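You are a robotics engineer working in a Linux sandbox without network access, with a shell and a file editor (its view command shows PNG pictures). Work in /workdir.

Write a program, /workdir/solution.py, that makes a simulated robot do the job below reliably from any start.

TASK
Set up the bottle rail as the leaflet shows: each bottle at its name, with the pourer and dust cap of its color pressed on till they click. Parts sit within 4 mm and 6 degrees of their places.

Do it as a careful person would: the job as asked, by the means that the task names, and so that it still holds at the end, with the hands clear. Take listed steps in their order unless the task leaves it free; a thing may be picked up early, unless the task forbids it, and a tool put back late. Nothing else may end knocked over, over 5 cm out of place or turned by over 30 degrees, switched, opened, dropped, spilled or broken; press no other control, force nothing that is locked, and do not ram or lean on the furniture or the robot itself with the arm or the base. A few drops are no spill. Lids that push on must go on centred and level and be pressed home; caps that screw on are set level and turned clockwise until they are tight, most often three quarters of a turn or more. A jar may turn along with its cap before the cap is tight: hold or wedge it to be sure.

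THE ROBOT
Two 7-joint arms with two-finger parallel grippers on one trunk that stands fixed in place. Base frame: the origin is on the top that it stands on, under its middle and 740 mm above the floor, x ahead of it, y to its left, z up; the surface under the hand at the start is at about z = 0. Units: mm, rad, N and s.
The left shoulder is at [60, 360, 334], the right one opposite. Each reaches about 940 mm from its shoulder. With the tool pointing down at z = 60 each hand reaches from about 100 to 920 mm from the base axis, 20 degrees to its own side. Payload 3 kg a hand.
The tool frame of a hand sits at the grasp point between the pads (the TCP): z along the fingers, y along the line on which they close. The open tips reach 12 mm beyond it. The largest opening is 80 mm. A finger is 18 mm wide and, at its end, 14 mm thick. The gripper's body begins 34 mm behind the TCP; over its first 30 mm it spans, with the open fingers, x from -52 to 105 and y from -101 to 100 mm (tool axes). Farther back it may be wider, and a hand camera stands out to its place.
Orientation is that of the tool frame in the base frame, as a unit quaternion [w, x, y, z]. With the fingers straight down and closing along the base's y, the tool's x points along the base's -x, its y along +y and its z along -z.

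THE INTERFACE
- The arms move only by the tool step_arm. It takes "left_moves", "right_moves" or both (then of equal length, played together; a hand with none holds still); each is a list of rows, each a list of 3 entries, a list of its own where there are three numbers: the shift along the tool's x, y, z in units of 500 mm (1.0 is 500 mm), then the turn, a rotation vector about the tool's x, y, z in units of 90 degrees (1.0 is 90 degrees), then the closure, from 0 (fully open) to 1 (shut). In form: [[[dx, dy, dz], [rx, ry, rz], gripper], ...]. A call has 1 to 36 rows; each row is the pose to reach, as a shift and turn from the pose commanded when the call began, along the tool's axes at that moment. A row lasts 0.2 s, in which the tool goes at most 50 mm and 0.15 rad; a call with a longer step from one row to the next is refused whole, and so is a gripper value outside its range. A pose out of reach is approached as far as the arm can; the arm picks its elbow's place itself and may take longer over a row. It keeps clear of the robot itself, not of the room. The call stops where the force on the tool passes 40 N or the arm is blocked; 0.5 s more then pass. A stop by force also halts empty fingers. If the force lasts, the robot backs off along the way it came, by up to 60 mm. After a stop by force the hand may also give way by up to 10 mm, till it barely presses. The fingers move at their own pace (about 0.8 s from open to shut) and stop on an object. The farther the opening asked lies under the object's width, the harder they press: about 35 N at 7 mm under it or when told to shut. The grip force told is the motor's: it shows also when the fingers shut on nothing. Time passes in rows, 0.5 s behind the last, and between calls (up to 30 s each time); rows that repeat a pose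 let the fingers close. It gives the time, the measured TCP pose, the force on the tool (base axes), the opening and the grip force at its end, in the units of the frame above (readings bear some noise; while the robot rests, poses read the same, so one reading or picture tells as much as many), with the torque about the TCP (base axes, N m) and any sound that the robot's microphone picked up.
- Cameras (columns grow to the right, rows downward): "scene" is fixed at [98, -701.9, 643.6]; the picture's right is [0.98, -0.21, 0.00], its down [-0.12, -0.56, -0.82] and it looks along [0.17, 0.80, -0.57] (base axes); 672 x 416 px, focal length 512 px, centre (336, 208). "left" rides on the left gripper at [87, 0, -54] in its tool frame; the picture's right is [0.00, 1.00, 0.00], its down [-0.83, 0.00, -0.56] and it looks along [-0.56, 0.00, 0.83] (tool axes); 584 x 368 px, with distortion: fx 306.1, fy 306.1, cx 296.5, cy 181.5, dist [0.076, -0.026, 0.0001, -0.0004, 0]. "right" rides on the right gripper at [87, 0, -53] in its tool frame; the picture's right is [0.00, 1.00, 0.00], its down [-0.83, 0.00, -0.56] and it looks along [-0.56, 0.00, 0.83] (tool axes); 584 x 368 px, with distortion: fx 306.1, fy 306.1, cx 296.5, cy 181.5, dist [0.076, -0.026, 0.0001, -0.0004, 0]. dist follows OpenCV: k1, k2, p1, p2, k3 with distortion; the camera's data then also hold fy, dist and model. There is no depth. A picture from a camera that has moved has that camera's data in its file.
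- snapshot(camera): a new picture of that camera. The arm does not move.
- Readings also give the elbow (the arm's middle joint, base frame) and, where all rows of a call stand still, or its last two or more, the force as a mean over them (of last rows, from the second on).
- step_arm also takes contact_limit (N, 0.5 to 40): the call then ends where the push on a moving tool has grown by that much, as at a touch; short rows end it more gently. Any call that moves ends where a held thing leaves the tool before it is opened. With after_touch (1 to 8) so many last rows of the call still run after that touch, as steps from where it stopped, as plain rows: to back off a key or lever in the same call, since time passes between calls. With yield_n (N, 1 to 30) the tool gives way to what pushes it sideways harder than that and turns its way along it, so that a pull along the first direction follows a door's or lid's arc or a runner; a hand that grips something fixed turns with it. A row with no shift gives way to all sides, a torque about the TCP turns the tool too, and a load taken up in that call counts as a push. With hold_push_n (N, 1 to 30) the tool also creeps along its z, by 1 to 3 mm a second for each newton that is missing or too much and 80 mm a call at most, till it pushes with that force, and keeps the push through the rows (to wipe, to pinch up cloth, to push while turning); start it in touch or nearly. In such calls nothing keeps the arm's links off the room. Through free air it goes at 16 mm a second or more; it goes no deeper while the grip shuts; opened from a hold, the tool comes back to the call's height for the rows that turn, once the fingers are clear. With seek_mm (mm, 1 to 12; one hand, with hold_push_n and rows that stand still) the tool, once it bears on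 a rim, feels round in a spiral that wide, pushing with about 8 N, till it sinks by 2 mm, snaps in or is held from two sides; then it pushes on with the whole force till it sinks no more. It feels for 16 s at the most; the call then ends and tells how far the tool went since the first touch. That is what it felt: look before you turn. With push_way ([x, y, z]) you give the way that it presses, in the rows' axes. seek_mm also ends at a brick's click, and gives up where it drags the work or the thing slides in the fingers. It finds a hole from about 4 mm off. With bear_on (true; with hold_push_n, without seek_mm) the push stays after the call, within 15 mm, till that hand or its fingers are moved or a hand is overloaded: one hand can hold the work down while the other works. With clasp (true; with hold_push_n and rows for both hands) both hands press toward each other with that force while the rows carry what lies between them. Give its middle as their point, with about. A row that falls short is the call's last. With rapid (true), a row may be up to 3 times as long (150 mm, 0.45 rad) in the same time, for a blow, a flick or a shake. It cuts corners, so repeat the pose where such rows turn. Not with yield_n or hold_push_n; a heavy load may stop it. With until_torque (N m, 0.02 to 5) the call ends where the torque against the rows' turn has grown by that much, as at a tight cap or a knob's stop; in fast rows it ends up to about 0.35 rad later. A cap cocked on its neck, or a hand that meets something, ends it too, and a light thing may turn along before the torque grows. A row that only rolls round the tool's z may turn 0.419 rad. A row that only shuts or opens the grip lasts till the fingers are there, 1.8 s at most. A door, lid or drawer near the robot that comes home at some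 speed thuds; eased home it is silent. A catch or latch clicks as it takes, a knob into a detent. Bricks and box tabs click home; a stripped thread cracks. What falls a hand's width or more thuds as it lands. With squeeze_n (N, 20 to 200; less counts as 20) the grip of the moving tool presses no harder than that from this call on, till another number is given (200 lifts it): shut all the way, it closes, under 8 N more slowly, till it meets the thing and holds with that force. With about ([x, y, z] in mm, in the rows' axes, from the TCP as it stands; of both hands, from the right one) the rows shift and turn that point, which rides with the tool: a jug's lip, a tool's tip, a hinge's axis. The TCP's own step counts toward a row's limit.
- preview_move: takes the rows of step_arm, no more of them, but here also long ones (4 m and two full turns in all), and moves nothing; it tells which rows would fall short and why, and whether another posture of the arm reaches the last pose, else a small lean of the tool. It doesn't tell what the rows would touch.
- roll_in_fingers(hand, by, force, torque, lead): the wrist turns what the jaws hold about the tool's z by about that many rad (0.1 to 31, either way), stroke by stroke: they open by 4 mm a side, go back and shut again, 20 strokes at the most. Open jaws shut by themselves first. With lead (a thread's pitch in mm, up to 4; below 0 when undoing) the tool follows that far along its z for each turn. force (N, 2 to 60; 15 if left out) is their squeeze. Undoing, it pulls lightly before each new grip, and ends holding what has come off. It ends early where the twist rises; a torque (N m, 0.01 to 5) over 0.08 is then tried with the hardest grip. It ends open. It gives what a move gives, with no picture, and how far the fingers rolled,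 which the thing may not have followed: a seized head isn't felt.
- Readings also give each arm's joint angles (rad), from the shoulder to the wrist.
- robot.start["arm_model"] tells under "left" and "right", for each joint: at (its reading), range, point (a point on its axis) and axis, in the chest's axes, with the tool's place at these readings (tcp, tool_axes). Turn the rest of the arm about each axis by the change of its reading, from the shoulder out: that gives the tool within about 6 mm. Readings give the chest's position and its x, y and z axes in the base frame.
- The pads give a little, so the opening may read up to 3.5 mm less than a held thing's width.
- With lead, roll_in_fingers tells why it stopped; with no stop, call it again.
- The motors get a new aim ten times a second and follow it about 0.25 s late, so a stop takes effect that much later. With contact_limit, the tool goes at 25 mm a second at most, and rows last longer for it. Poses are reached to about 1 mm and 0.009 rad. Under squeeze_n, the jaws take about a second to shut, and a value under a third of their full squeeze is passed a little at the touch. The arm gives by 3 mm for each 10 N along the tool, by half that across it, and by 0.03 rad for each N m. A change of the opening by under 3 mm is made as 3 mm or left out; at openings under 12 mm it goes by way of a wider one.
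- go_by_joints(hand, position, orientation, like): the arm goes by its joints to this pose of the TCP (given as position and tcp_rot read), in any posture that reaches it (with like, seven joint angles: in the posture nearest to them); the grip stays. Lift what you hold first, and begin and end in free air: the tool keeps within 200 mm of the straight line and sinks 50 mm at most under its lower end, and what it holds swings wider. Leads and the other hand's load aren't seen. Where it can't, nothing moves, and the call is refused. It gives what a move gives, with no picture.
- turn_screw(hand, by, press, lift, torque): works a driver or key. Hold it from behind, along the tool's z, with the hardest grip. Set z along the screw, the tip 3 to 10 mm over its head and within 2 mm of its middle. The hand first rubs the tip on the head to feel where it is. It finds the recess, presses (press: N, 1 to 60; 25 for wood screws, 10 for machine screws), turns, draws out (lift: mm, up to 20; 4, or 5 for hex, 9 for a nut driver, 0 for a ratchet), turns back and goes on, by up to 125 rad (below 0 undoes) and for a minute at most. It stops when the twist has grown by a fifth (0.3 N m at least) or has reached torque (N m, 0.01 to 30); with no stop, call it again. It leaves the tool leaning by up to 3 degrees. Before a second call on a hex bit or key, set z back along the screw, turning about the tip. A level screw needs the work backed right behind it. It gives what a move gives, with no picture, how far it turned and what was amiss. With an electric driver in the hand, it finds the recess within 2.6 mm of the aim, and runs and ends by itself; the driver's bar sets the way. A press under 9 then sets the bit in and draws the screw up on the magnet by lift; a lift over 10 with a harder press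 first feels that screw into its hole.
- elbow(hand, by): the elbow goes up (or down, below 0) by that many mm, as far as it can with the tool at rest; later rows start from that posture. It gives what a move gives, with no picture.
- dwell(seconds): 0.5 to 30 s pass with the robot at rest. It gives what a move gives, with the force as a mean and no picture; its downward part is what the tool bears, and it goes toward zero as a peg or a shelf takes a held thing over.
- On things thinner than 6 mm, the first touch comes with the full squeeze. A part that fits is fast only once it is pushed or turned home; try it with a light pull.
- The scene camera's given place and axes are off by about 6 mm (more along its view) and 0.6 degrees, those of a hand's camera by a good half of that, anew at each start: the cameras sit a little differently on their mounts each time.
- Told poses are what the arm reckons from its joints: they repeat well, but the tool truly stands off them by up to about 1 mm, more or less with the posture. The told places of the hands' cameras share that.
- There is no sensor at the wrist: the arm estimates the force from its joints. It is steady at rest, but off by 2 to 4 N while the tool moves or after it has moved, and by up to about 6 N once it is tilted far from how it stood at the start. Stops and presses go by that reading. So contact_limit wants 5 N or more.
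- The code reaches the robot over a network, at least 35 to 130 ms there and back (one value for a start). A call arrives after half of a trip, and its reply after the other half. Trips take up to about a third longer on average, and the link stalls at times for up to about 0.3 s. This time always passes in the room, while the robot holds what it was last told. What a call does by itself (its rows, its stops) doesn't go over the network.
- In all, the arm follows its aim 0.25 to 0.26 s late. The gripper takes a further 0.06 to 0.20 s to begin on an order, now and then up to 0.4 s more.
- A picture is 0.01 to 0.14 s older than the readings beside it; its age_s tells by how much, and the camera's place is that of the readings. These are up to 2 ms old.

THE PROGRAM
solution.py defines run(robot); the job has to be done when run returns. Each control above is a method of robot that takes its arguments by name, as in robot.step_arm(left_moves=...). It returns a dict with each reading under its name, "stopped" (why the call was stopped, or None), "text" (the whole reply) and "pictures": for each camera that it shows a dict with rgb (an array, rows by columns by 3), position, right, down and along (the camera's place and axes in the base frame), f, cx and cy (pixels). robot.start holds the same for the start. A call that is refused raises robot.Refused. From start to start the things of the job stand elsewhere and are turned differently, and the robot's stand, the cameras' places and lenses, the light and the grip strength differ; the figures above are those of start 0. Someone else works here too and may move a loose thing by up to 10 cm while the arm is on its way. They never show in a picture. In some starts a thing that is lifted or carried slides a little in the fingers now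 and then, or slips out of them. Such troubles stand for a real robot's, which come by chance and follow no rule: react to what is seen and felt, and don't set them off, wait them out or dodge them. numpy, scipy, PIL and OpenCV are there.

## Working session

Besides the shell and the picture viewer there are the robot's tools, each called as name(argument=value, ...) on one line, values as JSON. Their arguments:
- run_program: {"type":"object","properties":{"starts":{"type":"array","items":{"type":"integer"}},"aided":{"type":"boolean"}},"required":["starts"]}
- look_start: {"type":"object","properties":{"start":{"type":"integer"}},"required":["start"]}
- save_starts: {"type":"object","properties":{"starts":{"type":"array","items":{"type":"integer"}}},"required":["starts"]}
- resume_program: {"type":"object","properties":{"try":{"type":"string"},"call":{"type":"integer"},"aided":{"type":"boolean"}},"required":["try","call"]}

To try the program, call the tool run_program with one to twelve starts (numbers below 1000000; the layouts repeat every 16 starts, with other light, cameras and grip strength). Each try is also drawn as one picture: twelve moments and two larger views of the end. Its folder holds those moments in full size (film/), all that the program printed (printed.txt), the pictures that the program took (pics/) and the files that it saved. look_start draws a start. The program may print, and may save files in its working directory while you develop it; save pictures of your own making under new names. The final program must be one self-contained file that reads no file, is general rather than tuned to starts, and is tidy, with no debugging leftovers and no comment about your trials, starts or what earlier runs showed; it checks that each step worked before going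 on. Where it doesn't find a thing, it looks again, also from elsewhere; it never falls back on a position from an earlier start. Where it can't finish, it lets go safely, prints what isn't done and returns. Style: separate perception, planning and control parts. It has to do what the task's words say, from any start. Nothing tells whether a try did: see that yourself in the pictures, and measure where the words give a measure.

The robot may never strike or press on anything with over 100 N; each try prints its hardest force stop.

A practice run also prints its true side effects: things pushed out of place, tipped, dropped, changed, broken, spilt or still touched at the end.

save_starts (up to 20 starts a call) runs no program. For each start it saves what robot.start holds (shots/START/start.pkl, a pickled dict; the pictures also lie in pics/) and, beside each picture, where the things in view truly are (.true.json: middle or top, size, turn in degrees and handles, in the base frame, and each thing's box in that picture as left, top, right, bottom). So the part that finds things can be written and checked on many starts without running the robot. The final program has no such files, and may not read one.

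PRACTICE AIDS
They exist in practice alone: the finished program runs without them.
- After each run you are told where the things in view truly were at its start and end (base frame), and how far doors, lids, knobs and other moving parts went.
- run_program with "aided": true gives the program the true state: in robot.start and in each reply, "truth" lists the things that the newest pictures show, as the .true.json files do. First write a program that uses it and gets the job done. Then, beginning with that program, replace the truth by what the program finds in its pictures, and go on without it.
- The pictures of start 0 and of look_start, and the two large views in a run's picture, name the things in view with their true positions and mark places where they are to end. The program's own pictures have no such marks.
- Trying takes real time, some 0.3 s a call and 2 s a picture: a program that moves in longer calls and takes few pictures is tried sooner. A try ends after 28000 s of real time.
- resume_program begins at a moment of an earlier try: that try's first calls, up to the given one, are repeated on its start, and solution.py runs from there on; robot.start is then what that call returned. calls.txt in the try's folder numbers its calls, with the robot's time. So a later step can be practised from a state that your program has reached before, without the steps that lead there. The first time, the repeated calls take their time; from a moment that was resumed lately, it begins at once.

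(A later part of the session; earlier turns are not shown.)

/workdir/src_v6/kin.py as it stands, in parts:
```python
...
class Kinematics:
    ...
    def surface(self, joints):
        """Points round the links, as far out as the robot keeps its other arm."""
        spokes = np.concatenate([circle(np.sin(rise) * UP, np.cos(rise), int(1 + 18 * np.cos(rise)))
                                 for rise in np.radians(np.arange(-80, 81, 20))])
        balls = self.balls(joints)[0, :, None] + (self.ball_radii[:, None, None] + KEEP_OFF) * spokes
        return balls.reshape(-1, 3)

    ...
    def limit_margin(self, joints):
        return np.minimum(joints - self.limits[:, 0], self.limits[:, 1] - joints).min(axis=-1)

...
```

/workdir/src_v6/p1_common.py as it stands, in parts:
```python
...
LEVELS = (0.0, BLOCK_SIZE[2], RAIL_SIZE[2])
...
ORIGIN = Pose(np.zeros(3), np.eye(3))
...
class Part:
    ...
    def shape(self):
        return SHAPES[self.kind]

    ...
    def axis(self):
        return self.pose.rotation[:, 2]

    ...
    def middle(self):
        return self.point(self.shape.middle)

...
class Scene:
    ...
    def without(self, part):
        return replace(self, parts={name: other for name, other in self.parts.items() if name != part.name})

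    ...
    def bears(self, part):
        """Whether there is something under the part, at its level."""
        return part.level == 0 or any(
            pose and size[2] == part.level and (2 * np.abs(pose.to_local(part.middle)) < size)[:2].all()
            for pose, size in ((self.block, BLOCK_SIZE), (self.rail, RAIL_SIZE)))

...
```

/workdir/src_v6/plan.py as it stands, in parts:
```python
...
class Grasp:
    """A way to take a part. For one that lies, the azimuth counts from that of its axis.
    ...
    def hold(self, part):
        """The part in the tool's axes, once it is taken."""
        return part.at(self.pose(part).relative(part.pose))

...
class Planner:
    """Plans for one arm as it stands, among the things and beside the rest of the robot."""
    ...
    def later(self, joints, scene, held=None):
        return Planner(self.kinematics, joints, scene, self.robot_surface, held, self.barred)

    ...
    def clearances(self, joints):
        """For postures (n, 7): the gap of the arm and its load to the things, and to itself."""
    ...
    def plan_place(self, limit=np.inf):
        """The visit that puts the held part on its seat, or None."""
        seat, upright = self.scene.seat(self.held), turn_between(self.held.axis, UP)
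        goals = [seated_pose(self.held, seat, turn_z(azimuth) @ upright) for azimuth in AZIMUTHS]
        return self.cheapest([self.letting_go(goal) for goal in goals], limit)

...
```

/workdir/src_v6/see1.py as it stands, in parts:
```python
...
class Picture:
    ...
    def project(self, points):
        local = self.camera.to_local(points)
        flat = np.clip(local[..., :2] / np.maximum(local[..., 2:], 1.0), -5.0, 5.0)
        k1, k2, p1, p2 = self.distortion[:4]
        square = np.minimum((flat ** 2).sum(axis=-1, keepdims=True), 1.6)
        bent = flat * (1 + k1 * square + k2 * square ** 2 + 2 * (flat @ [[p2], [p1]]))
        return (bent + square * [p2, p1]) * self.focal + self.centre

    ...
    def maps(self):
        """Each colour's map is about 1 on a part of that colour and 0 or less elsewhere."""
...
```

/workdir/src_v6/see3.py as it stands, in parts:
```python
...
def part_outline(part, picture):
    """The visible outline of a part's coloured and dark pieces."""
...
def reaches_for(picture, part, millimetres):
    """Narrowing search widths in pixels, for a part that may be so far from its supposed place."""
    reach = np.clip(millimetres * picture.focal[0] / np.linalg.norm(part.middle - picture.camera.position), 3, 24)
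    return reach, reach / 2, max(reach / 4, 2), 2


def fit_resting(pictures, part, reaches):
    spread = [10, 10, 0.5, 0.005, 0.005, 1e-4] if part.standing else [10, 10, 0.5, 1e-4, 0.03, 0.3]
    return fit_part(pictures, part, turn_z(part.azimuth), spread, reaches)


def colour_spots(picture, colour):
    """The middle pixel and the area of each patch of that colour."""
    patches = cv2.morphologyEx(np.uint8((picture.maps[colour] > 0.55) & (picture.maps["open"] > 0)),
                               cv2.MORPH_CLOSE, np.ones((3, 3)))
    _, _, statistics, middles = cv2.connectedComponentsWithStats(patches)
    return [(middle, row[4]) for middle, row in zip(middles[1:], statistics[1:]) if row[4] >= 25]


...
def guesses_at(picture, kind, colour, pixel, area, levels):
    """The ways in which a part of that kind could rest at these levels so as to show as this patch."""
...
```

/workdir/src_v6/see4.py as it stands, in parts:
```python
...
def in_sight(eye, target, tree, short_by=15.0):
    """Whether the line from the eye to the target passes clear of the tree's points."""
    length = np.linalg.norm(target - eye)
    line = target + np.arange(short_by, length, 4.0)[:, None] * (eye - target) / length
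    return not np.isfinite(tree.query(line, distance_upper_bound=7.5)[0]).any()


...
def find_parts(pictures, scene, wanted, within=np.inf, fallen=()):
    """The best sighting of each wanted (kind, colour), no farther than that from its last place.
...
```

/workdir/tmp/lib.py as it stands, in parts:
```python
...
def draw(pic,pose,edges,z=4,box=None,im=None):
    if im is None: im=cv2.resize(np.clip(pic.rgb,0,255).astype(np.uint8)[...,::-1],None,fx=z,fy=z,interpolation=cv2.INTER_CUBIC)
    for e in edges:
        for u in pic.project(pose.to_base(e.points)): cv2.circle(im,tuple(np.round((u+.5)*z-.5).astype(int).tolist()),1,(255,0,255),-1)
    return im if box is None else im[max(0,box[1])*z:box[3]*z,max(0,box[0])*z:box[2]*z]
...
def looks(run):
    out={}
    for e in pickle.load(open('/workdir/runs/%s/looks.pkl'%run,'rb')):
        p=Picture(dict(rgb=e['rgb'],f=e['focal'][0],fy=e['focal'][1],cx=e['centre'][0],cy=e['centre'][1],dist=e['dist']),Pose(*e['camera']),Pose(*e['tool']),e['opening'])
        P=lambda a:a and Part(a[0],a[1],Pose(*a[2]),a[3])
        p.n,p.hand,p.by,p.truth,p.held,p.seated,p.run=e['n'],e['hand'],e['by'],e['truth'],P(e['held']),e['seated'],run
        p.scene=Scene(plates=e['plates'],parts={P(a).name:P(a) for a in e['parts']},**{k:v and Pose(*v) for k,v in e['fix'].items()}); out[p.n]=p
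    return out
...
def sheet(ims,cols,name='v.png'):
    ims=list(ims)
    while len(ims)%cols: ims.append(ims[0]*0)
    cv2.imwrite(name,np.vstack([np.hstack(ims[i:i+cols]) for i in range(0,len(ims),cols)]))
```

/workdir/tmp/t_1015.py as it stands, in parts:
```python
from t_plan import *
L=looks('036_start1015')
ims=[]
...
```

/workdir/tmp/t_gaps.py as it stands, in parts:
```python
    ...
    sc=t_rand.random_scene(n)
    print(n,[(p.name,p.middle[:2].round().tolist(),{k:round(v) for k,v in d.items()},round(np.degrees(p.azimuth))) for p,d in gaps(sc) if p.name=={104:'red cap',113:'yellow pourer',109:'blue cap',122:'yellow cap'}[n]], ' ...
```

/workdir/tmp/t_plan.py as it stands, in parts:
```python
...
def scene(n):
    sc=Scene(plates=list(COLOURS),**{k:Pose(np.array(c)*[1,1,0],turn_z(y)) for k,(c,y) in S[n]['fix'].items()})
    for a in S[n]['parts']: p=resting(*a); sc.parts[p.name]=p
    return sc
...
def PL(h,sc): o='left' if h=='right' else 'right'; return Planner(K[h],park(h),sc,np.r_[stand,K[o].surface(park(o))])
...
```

```bash
cd /workdir; cat src/p1_common.py
```

```text
"""Sets up the bottle rail: the bottles into their wells, then the pourers, then the dust caps.

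The file has four parts:
  shapes      the known sizes of the things, and the record of where they are
  perception  finds and measures the things in the pictures of the hand cameras
  planning    kinematics, clearances, and the choice of grasps and paths
  control     moves the arms, checks each step and runs the job

Units are mm, rad, N and s; places are in the base frame unless said otherwise.
"""
import copy
from collections import Counter, defaultdict
from contextlib import suppress
from dataclasses import dataclass, field, replace
from functools import cached_property
from itertools import islice, product, takewhile

import cv2
import numpy as np
from scipy.ndimage import map_coordinates
from scipy.sparse.csgraph import dijkstra
from scipy.spatial import cKDTree
from scipy.spatial.transform import Rotation

# ======================================================================================
# Shapes
# ======================================================================================

COLOURS = ("blue", "yellow", "red", "green")
UP = np.array([0.0, 0.0, 1.0])

RAIL_SIZE = (304.0, 84.0, 50.0)
WELL_OFFSETS = (-111.0, -37.0, 37.0, 111.0)
WELL_RADIUS = 27.5
BLOCK_SIZE = (204.0, 48.0, 28.0)
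LEAFLET_SIZE = (420.0, 193.0, 265.0)
LEVELS = (0.0, BLOCK_SIZE[2], RAIL_SIZE[2])
LABEL = (50.5, 93.3)
CAP_WIDTH, CAP_BORE = 14.35, 10.8
RIM_HEIGHT, RIM_RADII = 154.8, (10.8, 13.3)

# Opposite corners of the boxes that enclose the hand's body, and a finger from its face on.
HAND_BOXES = (
    ((-21, -103, -100), (21, 103, -34)), ((-32, -45, -108), (32, 45, -72)),
    ((-53, -18, -76), (-21, 18, -36)), ((21, -6, -98), (80, 6, -58)), ((72, -17, -75), (111, 17, -34)),
)
FINGER_BOXES = (
    ((-9, 0, -6), (9, 14, 10)), ((-6, 0, 10), (6, 14, 12)),
    ((-10, 7, -18), (10, 21, -6)), ((-11, 12, -34), (11, 27, -18)),
)
# Straight edges of a finger pad, from the middle of its face: start, end, points to measure.
PAD_EDGES = (
    ((8.7, 0.8, 9.56), (8.7, 7.8, 9.56), 10),
    ((8.42, 9.35, 8.0), (8.42, 9.4, -5.0), 20),
    ((8.0, 8.22, -5.44), (-8.0, 8.22, -5.44), 16),
    ((-8.7, 0.6, -5.44), (-8.7, 7.4, -5.44), 10),
    ((-8.7, -0.1, -5.2), (-8.7, -0.17, -1.0), 8),
)


def unit(vector):
    return vector / np.linalg.norm(vector, axis=-1, keepdims=True)


def turn_y(angle):
    c, s = np.cos(angle), np.sin(angle)
    zero, one = np.zeros_like(c), np.ones_like(c)
    return np.stack([c, zero, s, zero, one, zero, -s, zero, c], -1).reshape(np.shape(c) + (3, 3))


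def turn_z(angle):
    c, s = np.cos(angle), np.sin(angle)
    zero, one = np.zeros_like(c), np.ones_like(c)
    return np.stack([c, -s, zero, s, c, zero, zero, zero, one], -1).reshape(np.shape(c) + (3, 3))


def turn_by(rotation_vector):
    return Rotation.from_rotvec(rotation_vector).as_matrix()


def turn_between(a, b):
    """The least rotation that takes the direction a to the direction b."""
    normal = np.cross(a, b) + [0.0, 1e-12, 0.0]
    sine = np.linalg.norm(normal, axis=-1, keepdims=True)
    return turn_by(normal / sine * np.arctan2(sine, (a * b).sum(axis=-1, keepdims=True)))


def angle_between(a, b):
    return float(np.arccos(np.clip(a @ b, -1.0, 1.0)))


def direction(azimuth, elevation=0.0):
    flat = np.cos(elevation)
    return np.array([flat * np.cos(azimuth), flat * np.sin(azimuth), np.sin(elevation)])


def lattice(*steps):
    return np.stack(np.meshgrid(*steps, indexing="ij"), -1).reshape(-1, len(steps))


def circle(centre, radius, count):
    angles = np.arange(count) * 2 * np.pi / count
    return centre + radius * np.c_[np.cos(angles), np.sin(angles), np.zeros(count)]


def box_corners(box):
    return lattice(*np.transpose(box))


def box_surface(size, spacing):
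    """Points on the top and the sides of a box that stands on the origin."""
    points = lattice(*(np.linspace(-1, 1, int(length / spacing) + 2) for length in size))
    outer = (np.abs(points[:, :2]).max(axis=1) == 1) | (points[:, 2] == 1)
    return (points[outer] + UP) * size / 2


def finger_boxes(opening):
    """Boxes that enclose the two fingers, in the tool's axes."""
    boxes = np.array(FINGER_BOXES, float) + [0, opening / 2, 0]
    return np.concatenate([boxes, np.sort(boxes * [1, -1, 1], axis=1)])


@dataclass(frozen=True)
class Pose:
    position: np.ndarray
    rotation: np.ndarray

    def shifted(self, shift):
        return Pose(self.position + shift, self.rotation)

    def to_base(self, points):
        return np.asarray(points, float) @ self.rotation.T + self.position

    def to_local(self, points):
        return (np.asarray(points, float) - self.position) @ self.rotation

    def carry(self, local):
        """The pose in the base frame of what has that pose in this one's axes."""
        return Pose(self.to_base(local.position), self.rotation @ local.rotation)

    def relative(self, other):
        """The other pose in this one's axes."""
        return Pose(self.to_local(other.position), self.rotation.T @ other.rotation)

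    def towards(self, other, share):
        """The pose that share of the straight way to the other one."""
        turn = Rotation.from_matrix(self.rotation.T @ other.rotation).as_rotvec()
        return Pose(self.position + share * (other.position - self.position),
                    self.rotation @ turn_by(share * turn))

    def gap(self, other):
        """Distance and angle to the other pose."""
        return (float(np.linalg.norm(other.position - self.position)),
                float(Rotation.from_matrix(self.rotation.T @ other.rotation).magnitude()))


ORIGIN = Pose(np.zeros(3), np.eye(3))


def tool_rotation(azimuth, lean=0.0):
    """The tool pointing down, then leant to point along the azimuth.

    The camera rides on the side opposite the azimuth: low for a lean above 0, high below 0.
    """
    return turn_z(azimuth) @ turn_y(np.pi - np.asarray(lean, float))


@dataclass(frozen=True)
class Shape:
    """A turned part, along its axis from the end that is lowest in the finished rail.

    bands   convex pieces: what shows them, and their profile as (height, radius) pairs
    middle  the height of the middle of its coloured piece
    rests   the ways it stands or lies: the axis' elevation, and how high the middle then is
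    patch   the least and the most area that its colour covers in a view
    seat    the height in the part below it at which it sits, and how deep it goes on or in
    """
    bands: tuple
    middle: float
    rests: tuple
    patch: tuple
    seat: tuple

    @property
    def length(self):
        return self.bands[-1][1][-1][0]

    @cached_property
    def rings(self):
        """For each band, points on the rings of its profile."""
        return [np.concatenate([circle(height * UP, radius, 40) for height, radius in profile])
                for _, profile in self.bands]

    def radius_at(self, height):
        return np.max([np.interp(height, *np.transpose(profile), left=0, right=0)
                       for _, profile in self.bands], axis=0)


STANDING = np.pi / 2
SHAPES = {
    "bottle": Shape(
        bands=((None, ((0, 26), (108, 26), (127, 14))), (None, ((127, 14), (155, 14)))),
        middle=72.0, rests=((STANDING, 72.0),), patch=(150, 5000), seat=(8.0, 42.0)),
    "pourer": Shape(
        bands=(("dark", ((0, 6.5), (3.6, 7.3), (21, 7.6))),
               *(("dark", ((rib - 1.6, 7.3), (rib - 0.3, 9.4), (rib + 0.3, 9.4), (rib + 1.6, 7.3)))
                 for rib in (5.2, 10.3, 15.4)),
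               ("colour", ((21, 14.8), (33.5, 14.8), (36.5, 6))),
               (None, ((36.5, 4.4), (69.5, 3.1)))),
        middle=28.0, rests=((STANDING, 35.0), (0.37, 16.5), (-0.03, 14.8), (-0.33, 16.3)),
        patch=(200, 1300), seat=(134.0, 21.0)),
    "cap": Shape(
        bands=(("colour", ((0, 9.2), (3.2, 9.2))),
               ("colour", ((3.2, 8.1), (27, 6.9), (30, 5.8), (31.5, 3.6)))),
        middle=15.5, rests=((STANDING, 15.5), (-0.07, 8.0)), patch=(120, 900), seat=(42.0, 27.5)),
}
BELOW = {"pourer": "bottle", "cap": "pourer"}


@dataclass(frozen=True)
class Part:
    """A bottle, pourer or cap. Its pose has z along its axis; score tells how well it was seen."""
    kind: str
    colour: str
    pose: Pose
    score: float = 0.0

    @property
    def name(self):
        return f"{self.colour} {self.kind}"

    @property
    def shape(self):
        return SHAPES[self.kind]

    @property
    def axis(self):
        return self.pose.rotation[:, 2]

    @property
    def middle(self):
        return self.point(self.shape.middle)

    @property
    def azimuth(self):
        return float(np.arctan2(self.axis[1], self.axis[0]))

    @property
    def standing(self):
        return self.axis[2] > 0.9

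    @property
    def level(self):
        """The height of what it rests on: the table, the drying block or the rail."""
        lowest = max(min(self.point(0)[2], self.point(self.shape.length)[2]), 0.0)
        return max(level for level in LEVELS if level < lowest + 3)

    def point(self, height):
        return self.pose.position + height * self.axis

    def at(self, pose):
        return replace(self, pose=pose)

    def surface(self):
        heights = np.linspace(0, self.shape.length, 24)
        rings = [circle(height * UP, radius, int(6 + radius / 2))
                 for height, radius in zip(heights, self.shape.radius_at(heights))]
        return self.pose.to_base(np.concatenate(rings))


def resting(kind, colour, middle, azimuth, elevation):
    rotation = turn_z(azimuth) @ turn_y(STANDING - elevation)
    return Part(kind, colour, Pose(middle - SHAPES[kind].middle * rotation[:, 2], rotation))


@dataclass
class Scene:
    """Where the things are, as far as they have been seen."""
    rail: Pose = None
    plates: list = None
    block: Pose = None
    leaflet: Pose = None
    parts: dict = field(default_factory=dict)

    def with_part(self, part):
        return replace(self, parts={**self.parts, part.name: part})

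    def without(self, part):
        return replace(self, parts={name: other for name, other in self.parts.items() if name != part.name})

    def seat(self, part):
        """Where the part's lower end belongs."""
        height = part.shape.seat[0]
        if part.kind == "bottle":
            return self.rail.to_base([WELL_OFFSETS[self.plates.index(part.colour)], 0.0, height])
        return self.parts[f"{part.colour} {BELOW[part.kind]}"].point(height)

    def bears(self, part):
        """Whether there is something under the part, at its level."""
        return part.level == 0 or any(
            pose and size[2] == part.level and (2 * np.abs(pose.to_local(part.middle)) < size)[:2].all()
            for pose, size in ((self.block, BLOCK_SIZE), (self.rail, RAIL_SIZE)))

    def surface(self):
        """Points all over the things."""
        points = [part.surface() for part in self.parts.values()]
        if self.rail:
            points.append(self.rail.to_base(box_surface(RAIL_SIZE, 10)))
        if self.block:
            points.append(self.block.to_base(box_surface(BLOCK_SIZE, 7)))
        if self.leaflet:
            sheets = lattice(np.linspace(-0.5, 0.5, 31), np.linspace(-0.5, 0.5, 45), [0.0])
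            sheets[:, 2] = 1 - 2 * np.abs(sheets[:, 1])
            points.append(self.leaflet.to_base(sheets * LEAFLET_SIZE))
        return points
```

```bash
cd /workdir; cat src/see4.py; sed -n 1,80p src/see1.py
```

```text
SEEN, SEEN_FAIRLY, SEEN_WELL = 0.4, 0.5, 0.6


def in_sight(eye, target, tree, short_by=15.0):
    """Whether the line from the eye to the target passes clear of the tree's points."""
    length = np.linalg.norm(target - eye)
    line = target + np.arange(short_by, length, 4.0)[:, None] * (eye - target) / length
    return not np.isfinite(tree.query(line, distance_upper_bound=7.5)[0]).any()


def on_line_of_sight(picture, part, other):
    """Whether the other part covers the pixel at which this one's middle would show."""
    if picture.camera.to_local(other.middle)[2] < 20:
        return False
    hull = cv2.convexHull(picture.project(other.surface()).astype(np.float32))
    return cv2.pointPolygonTest(hull, tuple(map(float, picture.project(part.middle))), True) > -2


def tracked(picture, part):
    """Fits of a part at its last known place and, for a bottle, wherever its outline suits best."""
    starts = [part]
    if part.kind == "bottle":
        steps = np.arange(-120, 121, 4.0)
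        shift = best_shift(picture, part.pose, part_outline(part, picture), lattice(steps, steps, [0.0]), 2.5)
        starts.append(part.at(part.pose.shifted(shift)))
    return [fit_resting([picture], start, reaches_for(picture, start, 6)) for start in starts]


def find_parts(pictures, scene, wanted, within=np.inf, fallen=()):
    """The best sighting of each wanted (kind, colour), no farther than that from its last place.

    The parts named in fallen may have landed on the block or the rail.
    """
    fixtures = cKDTree(np.concatenate(replace(scene, block=None, parts={}).surface()))
    candidates = []
    for (kind, colour), picture in product(wanted, pictures):
        known = scene.parts.get(f"{colour} {kind}")
        levels = LEVELS if f"{colour} {kind}" in fallen and kind != "bottle" else LEVELS[:1]

        def allowed(part):
            return (np.abs(part.middle[:2]).max() < 900 and scene.bears(part)
                    and (known is None or np.linalg.norm((part.middle - known.middle)[:2]) < within)
                    and in_sight(picture.camera.position, part.middle, fixtures))

        parts = list(sightings(picture, kind, colour, levels, allowed))
        if known and picture.shows([known.middle])[0]:
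            parts += [part for part in tracked(picture, known) if allowed(part)]
        for part in parts:
            if part.score > SEEN:
                jointly = fit_resting(pictures, part, (3, 2, 2)) if len(pictures) > 1 else part
                candidates.append((replace(jointly, score=(part.score + jointly.score) / 2), picture))

    names, found = {f"{colour} {kind}" for kind, colour in wanted}, {}
    others = [part for name, part in scene.parts.items() if name not in names]
    for part, picture in sorted(candidates, key=lambda entry: -entry[0].score):
        rivals = [other for other in others + list(found.values()) if other.name != part.name]
        if part.score > SEEN and part.name not in found and not any(
                on_line_of_sight(picture, part, other) if other.colour == part.colour
                else part.kind == other.kind == "bottle" and np.linalg.norm(part.middle - other.middle) < 40
                for other in rivals):
            found[part.name] = part
    return found


def held_view(picture, held):
    """The picture as taken in the tool's axes. A small part lies in shade there, and is told by that too."""
    view = picture.seen_from(picture.tool.relative(picture.camera), ORIGIN)
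    if held.kind != "bottle":
        maps = view.maps
        view.maps = {**maps, held.colour: 0.35 * maps[held.colour].clip(0, 1) - maps["whiteness"],
                     "bright": np.log(400 * maps["bright"] + 30) / 1.5,
                     "open": cv2.erode(maps["open"], np.ones((9, 9)))}
    return view


def squeezed(held, opening, more=0.0):
    """The pose of a held part, with axes that narrow a soft cap to the fingers' opening."""
    width = min(opening / CAP_WIDTH, 1.0) + more if held.kind == "cap" else 1.0
    return Pose(held.pose.position, np.diag([1.0, width, 1.0]) @ held.pose.rotation)


def fit_held(view, held, looseness):
    """Fits a held part, which can slide and turn between the pads. Returns it and the evidence for it."""
    ray = unit(held.middle - view.camera.position)
    axes = np.transpose([np.cross([0, 1, 0], ray), [0, 1, 0], ray])

    def place(values):
        moved = held.at(Pose(axes @ values[:3], turn_by([values[3], values[4], 0])).carry(held.pose))
        return squeezed(moved, view.opening, values[5])

    spread = np.array([1.0, 0.5, 0.5, 0.02, 0.025, 0.025]) * [looseness, 1, looseness, 1, looseness, 1]
    fit = fit_outline([view], place, lambda pose, _: part_outline(held.at(pose), view), spread,
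                      reaches_for(view, held, 2.5))
    rotation = turn_between(held.axis, unit(fit.pose.rotation[:, 2])) @ held.pose.rotation
    found = replace(held, pose=Pose(fit.pose.position, rotation), score=fit.support * min(fit.points / 30, 1.0))
    return found, (fit.support - SEEN) * fit.points


def measure_held(picture, held):
    """The held part in the tool's axes, as the picture shows it. It may have slid or turned."""
    view = held_view(picture, held)
    best, most = fit_held(view, held, 1)
    most = 1.04 * most + 2
    ray = unit(held.middle - view.camera.position)
    across = np.arange(-14, 14.1, 0.7)[:, None] * np.cross([0, 1, 0], ray)
    for turn, depth in product((0, -0.15, 0.15, -0.3, 0.3, -0.5, 0.5, -0.75, 0.75), (0, 5, -5, 10)):
        start = held.at(Pose(depth * ray, turn_y(turn)).carry(held.pose))
        pose = squeezed(start, view.opening)
        slide = best_shift(view, pose, part_outline(start.at(pose), view), across, 2.0)
        found, evidence = fit_held(view, start.at(start.pose.shifted(slide)), 6)
        evidence *= 1 - np.linalg.norm(found.middle - held.middle) / 200 - angle_between(found.axis, held.axis) / 8
        if evidence > most:
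            best, most = found, evidence
    return best


def between_pads(picture, colour):
    """Whether something of that colour, or deep in their shade, shows between the finger pads."""
    spots = picture.tool.to_base(lattice(np.arange(-8, 9, 2.0), [-1.0, 0.0, 1.0], np.arange(-4, 17, 2.0)))
    pixels = picture.project(spots)
    return np.mean((picture.sample(colour, pixels) > 0.3) | (picture.sample("whiteness", pixels, 1.0) < 0.175)) > 0.33


def measure_seated(pictures, part):
    """A part that stands in the rail or on another, at the place where the pictures show it."""
    return fit_part(pictures, part, np.eye(3), [1.5, 1.5, 0.7, 0.003, 0.003, 1e-4], reaches_for(pictures[-1], part, 5))


def sits_on_seat(picture, part):
    """Whether the picture shows the part at that place, though it may sit a little high or askew."""
    seen = fit_part([picture], part, np.eye(3), [2, 2, 5, 0.05, 0.05, 1e-4], reaches_for(picture, part, 10))
    return seen.score > SEEN_FAIRLY and angle_between(seen.axis, UP) < (0.1 if part.kind == "bottle" else 0.3)


def measure_rail(pictures, rail):
    return fit_fixture(pictures, rail, rail_outline(), (10, 5, 3, 2))
EDGE_BIAS = 0.25


class Picture:
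    """One picture of a hand camera, with the camera's pose and maps of what its pixels show."""

    def __init__(self, shot, camera, tool, opening):
        self.rgb = np.asarray(shot["rgb"], np.float32)
        self.camera, self.tool, self.opening = camera, tool, opening
        self.focal = np.array([shot["f"], shot.get("fy", shot["f"])])
        self.centre = np.array([shot["cx"], shot["cy"]])
        self.distortion = np.array(shot.get("dist", np.zeros(5)), float)

    def seen_from(self, camera, tool):
        """The same picture with other poses of the camera and the tool."""
        other = copy.copy(self)
        other.maps = self.maps
        other.camera, other.tool = camera, tool
        return other

    def behind(self, parts):
        """The same picture with what these parts cover marked as hidden."""
        other = copy.copy(self)
        covered = self.mask([part.surface() for part in parts], 2)
        other.maps = {**self.maps, "open": self.maps["open"] * ~covered}
        return other

    def project(self, points):
        local = self.camera.to_local(points)
        flat = np.clip(local[..., :2] / np.maximum(local[..., 2:], 1.0), -5.0, 5.0)
        k1, k2, p1, p2 = self.distortion[:4]
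        square = np.minimum((flat ** 2).sum(axis=-1, keepdims=True), 1.6)
        bent = flat * (1 + k1 * square + k2 * square ** 2 + 2 * (flat @ [[p2], [p1]]))
        return (bent + square * [p2, p1]) * self.focal + self.centre

    def on_plane(self, pixels, height):
        """Where the rays through the pixels meet the level plane at that height."""
        flat = ((np.asarray(pixels, float) - self.centre) / self.focal).reshape(-1, 1, 2)
        flat = cv2.undistortPoints(flat, np.eye(3), self.distortion)[:, 0]
        rays = np.c_[flat, np.ones(len(flat))] @ self.camera.rotation.T
        lengths = (height - self.camera.position[2]) / np.minimum(rays[:, 2:], -1e-3)
        return (self.camera.position + lengths * rays).reshape(np.shape(pixels)[:-1] + (3,))

    def sample(self, name, pixels, outside=0.0):
        """A map's values at the pixels."""
        pixels = np.asarray(pixels, np.float32)
        return map_coordinates(self.maps[name], [pixels[..., 1], pixels[..., 0]], order=1,
                               cval=outside)

    def shows(self, points):
        """Which of the points are in the picture and not behind a finger."""
        return self.sample("open", self.project(points)) > 0.99

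    def mask(self, solids, margin=0):
        """The pixels that convex solids, given by their corners, cover."""
        covered = np.zeros(self.rgb.shape[:2], np.uint8)
        for corners in solids:
            hull = cv2.convexHull(np.round(self.project(corners)).astype(np.int32))
            cv2.fillConvexPoly(covered, hull, 1)
        return cv2.dilate(covered, np.ones((2 * margin + 1,) * 2, np.uint8)) > 0

    @cached_property
    def maps(self):
        """Each colour's map is about 1 on a part of that colour and 0 or less elsewhere."""
        red, green, blue = cv2.GaussianBlur(self.rgb, (0, 0), 0.6).transpose(2, 0, 1)
        total = red + green + blue + 60
        maps = {
            "green": (green - np.maximum(red, blue)) / total / 0.17,
            "blue": (blue - red) / total / 0.18,
            "red": ((red - 2 * green + blue) / total - 0.06) / 0.26,
            "yellow": (np.minimum(2 * green - red - blue, red - blue) / total - 0.04) / 0.15,
            "dark": (150 - np.maximum(red, np.maximum(green, blue))) / 100,
            "bright": (total - 60) / 400,
            "whiteness": np.minimum(red, np.minimum(green, blue)) / 200,
            "pale": 1 - (np.abs(red - green) + np.abs(green - blue)) / total / 0.24,
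        }
        maps["yellow"] -= 2 * cv2.dilate(np.maximum(maps["green"], 0), np.ones((5, 5)))
        fingers = [self.tool.to_base(box_corners(box)) for box in finger_boxes(self.opening)]
        maps["open"] = (~self.mask(fingers, 1)).astype(np.float32)
        return maps
```

```bash
cd /workdir/tmp; cat > t_1015b.py <<'E'
from t_plan import *
L=looks('036_start1015')
ims=[]
for n in (311,314,317,320,323,327,331):
    k=min(L,key=lambda m:abs(m-n)); p=L[k]
    c=np.array([177,204,15.]); uv=p.project(c)
    spots=[(m.round(),a) for m,a in colour_spots(p,'yellow') if np.linalg.norm(m-uv)<30]
    print(k,uv.round(),spots)
    fixtures = cKDTree(np.concatenate(replace(p.scene, block=None, parts={}).surface()))
    best=None
    for m,a in spots:
        g=guesses_at(p,'pourer','yellow',m,a,LEVELS)
        for q in g:
            ok=p.scene.bears(q) and in_sight(p.camera.position,q.middle,fixtures)
            f=fit_resting([p],q,reaches_for(p,q,5))
            print('   ',q.middle.round(),'az %.0f'%np.degrees(q.azimuth),'el %.2f'%np.arcsin(q.axis[2]),ok,'->',f.middle.round(),'az %.0f'%np.degrees(f.azimuth),'%.2f'%f.score)
            if ok and (best is None or f.score>best.score): best=f
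    print('  found',{k:(v.middle.round(),round(v.score,2)) for k,v in find_parts([p],p.scene,[('pourer','yellow')],fallen={'yellow pourer'}).items()})
    u=uv.round().astype(int); box=(u[0]-35,u[1]-35,u[0]+35,u[1]+35)
    im=draw(p,best.pose,part_outline(best,p),5,box) if best else draw(p,ORIGIN,[],5,box)
    mp=cv2.resize(np.uint8(np.clip(p.maps['yellow'][box[1]:box[3],box[0]:box[2]],0,1)*255),None,fx=5,fy=5,interpolation=0)
    if im.shape[:2]==(350,350): ims+= [im,cv2.cvtColor(mp,cv2.COLOR_GRAY2BGR)]
sheet(ims,4)
E
python3 t_1015b.py
```

```text
311 [319. 143.] [(array([310., 142.]), np.int32(43)), (array([321., 149.]), np.int32(69))]
  found {}
314 [323. 144.] [(array([315., 145.]), np.int32(68)), (array([325., 151.]), np.int32(60))]
  found {}
317 [294. 137.] [(array([297., 141.]), np.int32(84)), (array([285., 141.]), np.int32(27))]
  found {}
320 [282. 106.] [(array([286., 110.]), np.int32(42))]
  found {}
323 [330. 221.] [(array([323., 221.]), np.int32(44)), (array([333., 226.]), np.int32(45))]
  found {}
327 [438.  89.] [(array([437.,  94.]), np.int32(167))]
    [189. 194.  35.] az 0 el 1.57 True -> [191. 196.  35.] az -74 0.34
    [196. 182.  63.] az 0 el 1.57 False -> [197. 185.  63.] az -77 0.32
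    [202. 172.  85.] az 0 el 1.57 False -> [201. 176.  85.] az 53 0.29
    [185. 202.  16.] az 180 el 0.37 True -> [184. 202.  17.] az -173 0.70
    [192. 190.  44.] az 180 el 0.37 False -> [191. 191.  44.] az -176 0.66
    [197. 180.  66.] az 180 el 0.37 False -> [195. 181.  66.] az -175 0.57
    [184. 203.  15.] az 165 el -0.03 True -> [185. 203.  15.] az 177 0.79
    [191. 191.  43.] az 165 el -0.03 False -> [191. 190.  43.] az 177 0.74
    [197. 181.  65.] az 165 el -0.03 False -> [198. 183.  65.] az 165 0.46
    [185. 202.  16.] az 165 el -0.33 True -> [188. 202.  16.] az 169 0.81
    [192. 190.  44.] az 165 el -0.33 False -> [194. 189.  44.] az 170 0.64
    [197. 180.  66.] az 165 el -0.33 False -> [200. 178.  66.] az 170 0.44
  found {'yellow pourer': (array([188., 202.,  16.]), 0.81)}
331 [298. 172.] [(array([290., 176.]), np.int32(48)), (array([303., 177.]), np.int32(69))]
  found {'yellow pourer': (array([185., 203.,  16.]), 0.78)}
```

View /workdir/tmp/v.png

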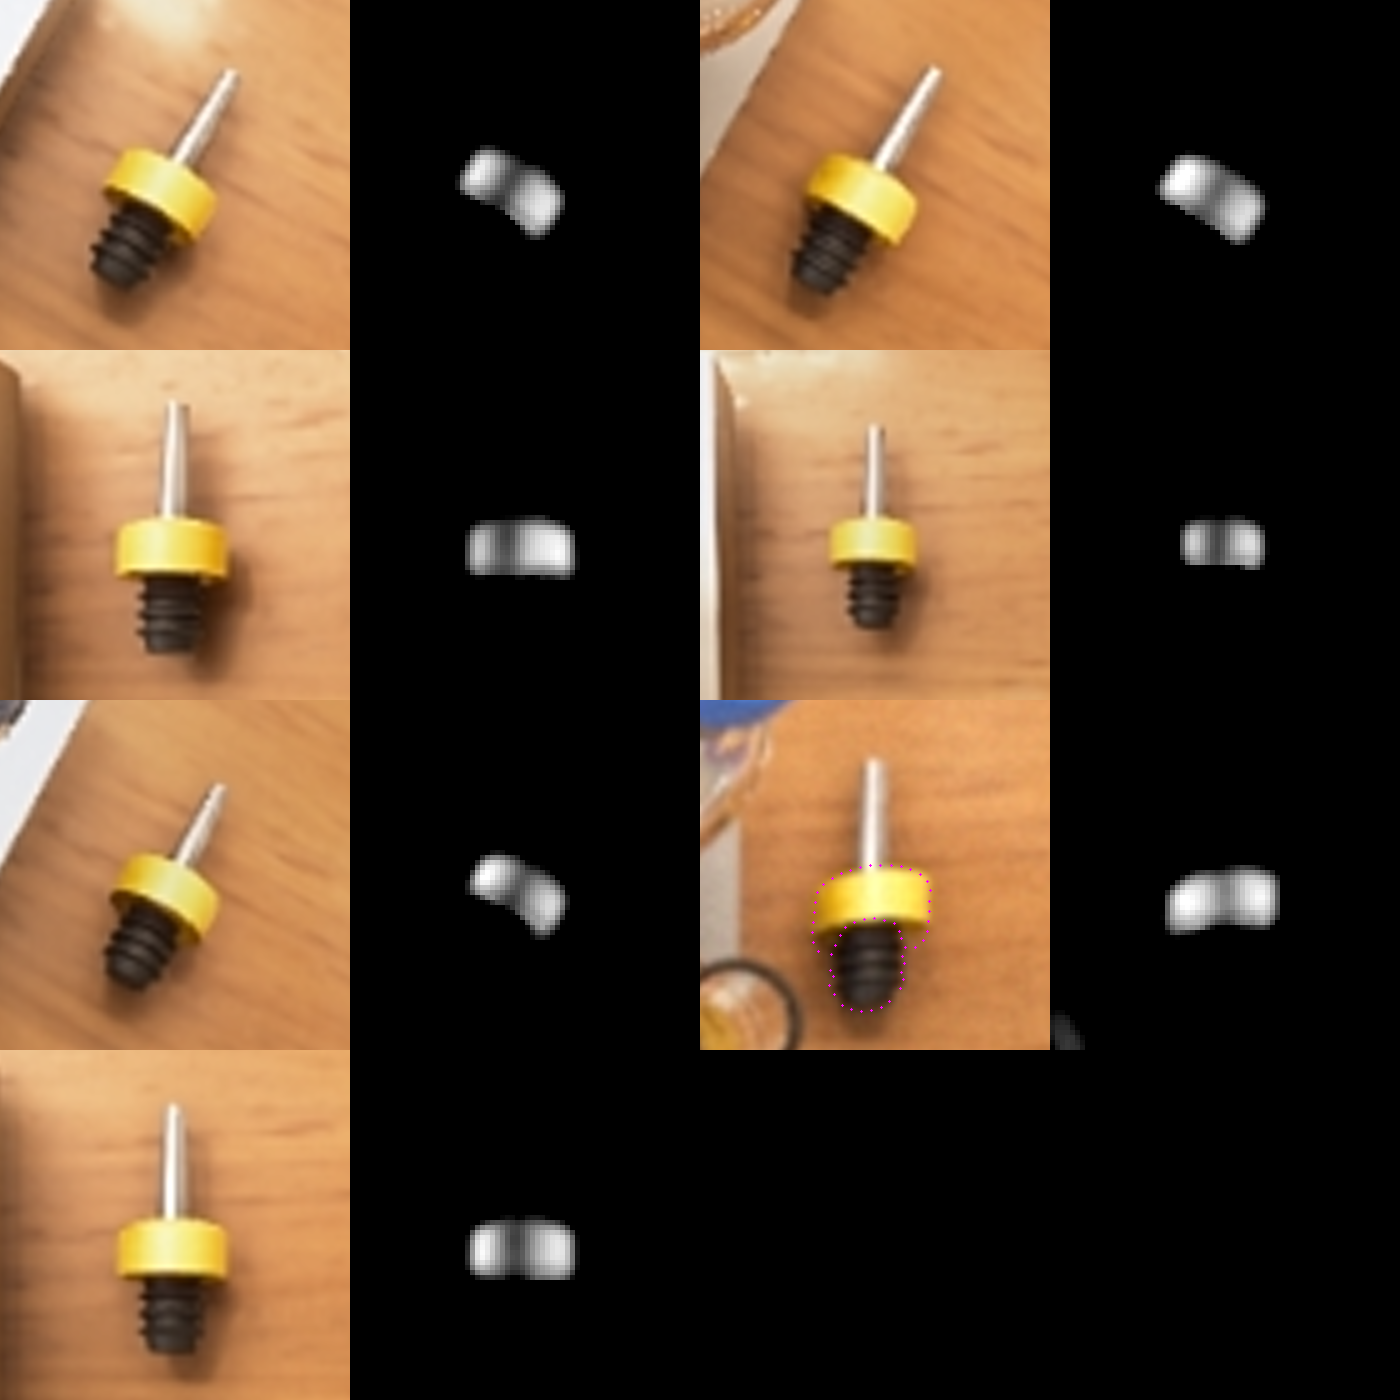

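```bash
cd /workdir; ls runs | sed 's/_start.*//' | sort | uniq -c | tr '\n' ';'; echo; echo "--- false 'left the tool' stops (no slip mishap after)"; for r in runs/0{2,3}*/dev.txt; do awk -v r=$r '/left the tool/{l=$0; getline n; if (n !~ /slipped/) print r": "substr(l,1,110)" || "substr(n,1,60)}' $r; done | cut -c1-230 | tail -30; echo '--- slips'; grep -h 'slipped' runs/0{2,3}*/printed.txt | sed -E 's/(blue|red|green|yellow) //' | sort | uniq -c; echo '--- all mishaps 031-036'; grep -h 'Trying\|Stopped\|Not done' runs/03[1-6]*/printed.txt | sed -E 's/(blue|red|green|yellow) //g' | sort | uniq -c | sort -rn
```

```text
      1 002;      1 003;      1 004;      1 005;      1 006;      1 007;      2 009;      7 010;      7 011;      1 012;      1 013;      1 014;      3 015;      1 016;      3 017;      2 018;      6 019;      1 020;      1 021;      6 022;      1 023;      6 024;     10 025;      2 026;      2 027;      4 028;      1 029;      1 030;     10 031;      2 032;      4 033;      1 034;      1 035;     12 036;      1 held;
--- false 'left the tool' stops (no slip mishap after)
runs/022_start54/dev.txt: 358  644   st l 10  [302.2, -67.0, 22.9] F [1.0, 0.6, -0.7] w 12.3 2.9 [0.86 0.59 0.1  2.1  0.39 0.88 0.45]  S || 358  644 MISHAP the left arm stopped short
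runs/027_start67/dev.txt: 379  726   st l 1  [305.8, -269.6, 16.3] F [2.4, -0.1, 1.3] w 8.8 12.9 [1.16 0.82 0.01 1.76 1.05 0.48 1.24]  S || 380  729   st l 10  [331.2, -229.0, 248.5] F [-1.0, -1.6, -0
runs/027_start67/dev.txt: 449  842   st l 1  [201.1, -141.1, 15.9] F [0.6, 0.9, 0.7] w 9.7 6.7 [ 1.07  0.56  0.19  2.24 -1.84  0.4  -0.7 || 450  845   st l 10  [162.2, -112.4, 248.3] F [1.1, 0.6, 0.3]
runs/028_start76/dev.txt: 550  982   st r 1  [332.7, 101.7, 68.0] F [-0.3, -1.5, -1.1] w 9.5 7.3 [ 0.29  0.56  0.64  2.25 -2.47  0.33 -0 || 551  984   st r 8  [297.8, 55.9, 240.8] F [-1.4, -1.6, 0.0] 
runs/033_start1002/dev.txt: 125  174   st l 1  [244.2, -132.2, 16.1] F [-0.8, 0.1, 0.8] w 10.2 4.9 [ 1.12  0.55  0.08  2.26 -0.13  0.34  0 || 126  175   st l 1  [244.3, -132.2, 16.1] F [-0.9, 0.0, 0.4] 
runs/033_start1002/dev.txt: 141  192   st l 2  [244.4, -132.4, 15.4] F [0.8, 1.2, 0.3] w 12.6 3.5 [ 1.12  0.56  0.08  2.26 -0.13  0.33  0. || 142  193   st l 1  [244.5, -132.4, 15.3] F [0.7, 1.3, 0.0] w
runs/033_start1002/dev.txt: 164  216   st l 2  [243.8, -132.3, 15.9] F [-0.7, 0.2, -0.3] w 7.5 17.2 [ 1.12  0.56  0.08  2.26 -0.14  0.34   || 165  216   st l 1  [243.8, -132.3, 15.9] F [-0.7, 0.2, -0.3]
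runs/033_start1004/dev.txt: 114  144   st r 1  [268.4, -97.7, 15.1] F [-0.1, 2.4, 0.3] w 11.0 0.0 [ 0.95  0.32 -0.06  2.68  0.62  0.47  0. || 115  144   st r 2  [268.3, -97.8, 19.8] F [-1.3, 2.4, -0.4] 
runs/033_start1004/dev.txt: 384  438   st l 1  [153.3, -115.8, 15.3] F [-2.0, 0.7, 0.6] w 11.9 2.5 [ 0.78  0.58  0.42  2.44 -0.57  0.08 -0 || 385  439   st l 2  [153.4, -116.0, 19.2] F [-2.6, -0.9, 0.1]
runs/033_start1005/dev.txt:  43   82   st r 1  [247.1, -271.7, 16.4] F [-0.8, 1.3, 0.6] w 10.7 9.2 [-1.14  1.22  1.19  2.74 -1.34  1.54  0 ||  44   83   st r 1  [247.1, -271.7, 16.4] F [-0.7, 1.3, 0.5] 
runs/033_start1005/dev.txt: 129  174   st r 1  [247.6, -272.1, 16.5] F [-0.4, -0.2, 0.1] w 12.2 2.3 [-1.13  1.21  1.19  2.74 -1.34  1.53   || 130  175   st r 2  [247.8, -272.1, 20.2] F [-0.8, 1.1, -0.4]
runs/033_start1006/dev.txt: 148  187   st r 1  [252.7, -70.4, 15.5] F [-1.9, 0.4, -1.4] w 13.7 1.7 [ 0.85  0.35  0.13  2.61 -0.26  0.53 -0 || 149  188   st r 2  [252.5, -71.0, 19.8] F [-0.9, 0.4, -0.4] 
runs/033_start1006/dev.txt: 182  223   st r 2  [252.6, -70.8, 15.8] F [-1.9, -0.4, 1.2] w 13.2 3.3 [ 0.84  0.35  0.13  2.62 -0.27  0.53 -0 || 183  224   st r 1  [252.6, -70.8, 15.8] F [-1.6, -0.8, 0.5] 
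runs/036_start1015/dev.txt: 351  629   st r 2  [174.4, 104.0, 297.8] F [0.1, 1.6, -0.7] w 11.8 3.5 [ 0.38 -0.26  0.64  2.69  1.91  1.24 -2 || 351  629 MISHAP the right arm stopped short
runs/036_start1015/dev.txt: 353  635   st r 10  [312.7, -210.7, 231.2] F [2.1, -0.4, 2.2] w 11.8 3.3 [ 1.3  -0.69 -0.83  2.78 -0.43  1.19  || 353  635 MISHAP the right arm stopped short
runs/036_start1015/dev.txt: 355  639   st r 10  [312.5, -211.5, 116.8] F [0.4, 1.1, 1.8] w 11.8 3.9 [ 0.57 -0.15 -0.06  2.89  0.06  0.67   || 355  639 MISHAP the right arm stopped short
runs/036_start1016/dev.txt: 344  612   st l 5  [364.5, 294.1, 107.9] F [0.2, -0.4, 0.7] w 11.8 2.0 [ 0.15  0.06  0.26  2.68  2.6  -0.18  0 || 344  612 MISHAP the left arm stopped short
runs/036_start1022/dev.txt: 402  701   st l 10  [245.1, 30.8, 202.3] F [-1.6, -0.2, -1.3] w 11.8 2.4 [0.52 0.06 0.49 2.34 0.07 1.36 0.13]  || 402  701 MISHAP the left arm stopped short
--- slips
      5 Trying again: the bottle slipped out of the fingers.
     16 Trying again: the cap slipped out of the fingers.
      2 Trying again: the pourer slipped out of the fingers.
--- all mishaps 031-036
      9 Trying again: the cap slipped out of the fingers.
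      7 Trying again: the left arm has no free way home.
      5 Trying again: the cap has moved.
      4 Trying again: the bottle slipped out of the fingers.
      3 Trying again: the right arm stopped short.
      3 Trying again: the pourer lies otherwise than planned.
      3 Trying again: the cap lies otherwise than planned.
      2 Trying again: the bottle does not go home.
      1 Trying again: the pourer slipped out of the fingers.
      1 Trying again: the pourer cannot be put on as it is held.
      1 Trying again: no arm can get at the remaining pourers.
      1 Not done: pourer, cap.
      1 Not done: cap.
```

```bash
cd /workdir/tmp; cat > t_1015c.py <<'E'
from t_plan import *
L=looks('036_start1015')
import re
for l in open('../runs/036_start1015/dev.txt'):
    if l.startswith('278') or l.startswith('300') or l.startswith('301') or l.startswith('302'): print(l.strip()[:200])
p=L[274]; sc=p.scene; part=sc.parts['yellow pourer']
print(part.middle,np.degrees(part.azimuth),part.axis)
l=[l for l in open('../runs/036_start1015/dev.txt') if l.startswith('278')][0]
q=np.array(re.findall(r'\[([- 0-9.]{30,})\]',l)[0].split(),float)
g=Grasp(0.,0.,30); held=g.hold(part)
pl=PL('right',sc).later(q,sc.without(part),held)
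t=time.time(); v=pl.plan_place(); print(v and (v.cost,len(v.waypoints)),time.time()-t)
jw=Planner.joint_way
def jw2(self,end,attempts=1):
    r=jw(self,end,attempts); r2=r or jw(self,end,8); print('   way',end.round(2),r and len(r),r2 and len(r2)); return r
Planner.joint_way=jw2
v=pl.plan_place()
print(pl.clearances(q), pl.kinematics.limit_margin(q[None]))
E
python3 t_1015c.py
```

```text
278  488   st r 8  [313.6, 306.2, 210.7] F [0.8, 1.7, -0.3] w 28.6 25.2 [ 0.65  0.78  0.76  1.45 -0.56  1.14 -1.8 ]
278  488 MISHAP the yellow pourer cannot be put on as it is held
300  524   st r 8  [308.2, 304.7, 210.0] F [3.0, 0.0, -0.1] w 28.1 25.0 [ 0.44  1.02  1.16  1.44 -0.94  1.3  -1.63]
301  526   gj r [424. 267. 286.] dq 0.18 dt 2.0 off 0.02 [ 0.34  0.84  1.1   1.43 -1.01  1.3  -1.62]
302  529   gj r [233. 207. 361.] dq 1.80 dt 3.1 off 0.13 [ 0.48  0.22  0.6   1.93  0.79  1.24 -2.19]  STOP stopped (right hand): the held thing left the tool; the commanded pose is now the measured on
302  529 MISHAP the yellow pourer slipped out of the fingers
[315.73230206 306.59049385  14.77999564] -170.70301328133687 [-0.98621706 -0.16144598 -0.03620929]
None 0.4977076053619385
(array([49.27375401]), array([161.23543855])) [0.94788]
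```

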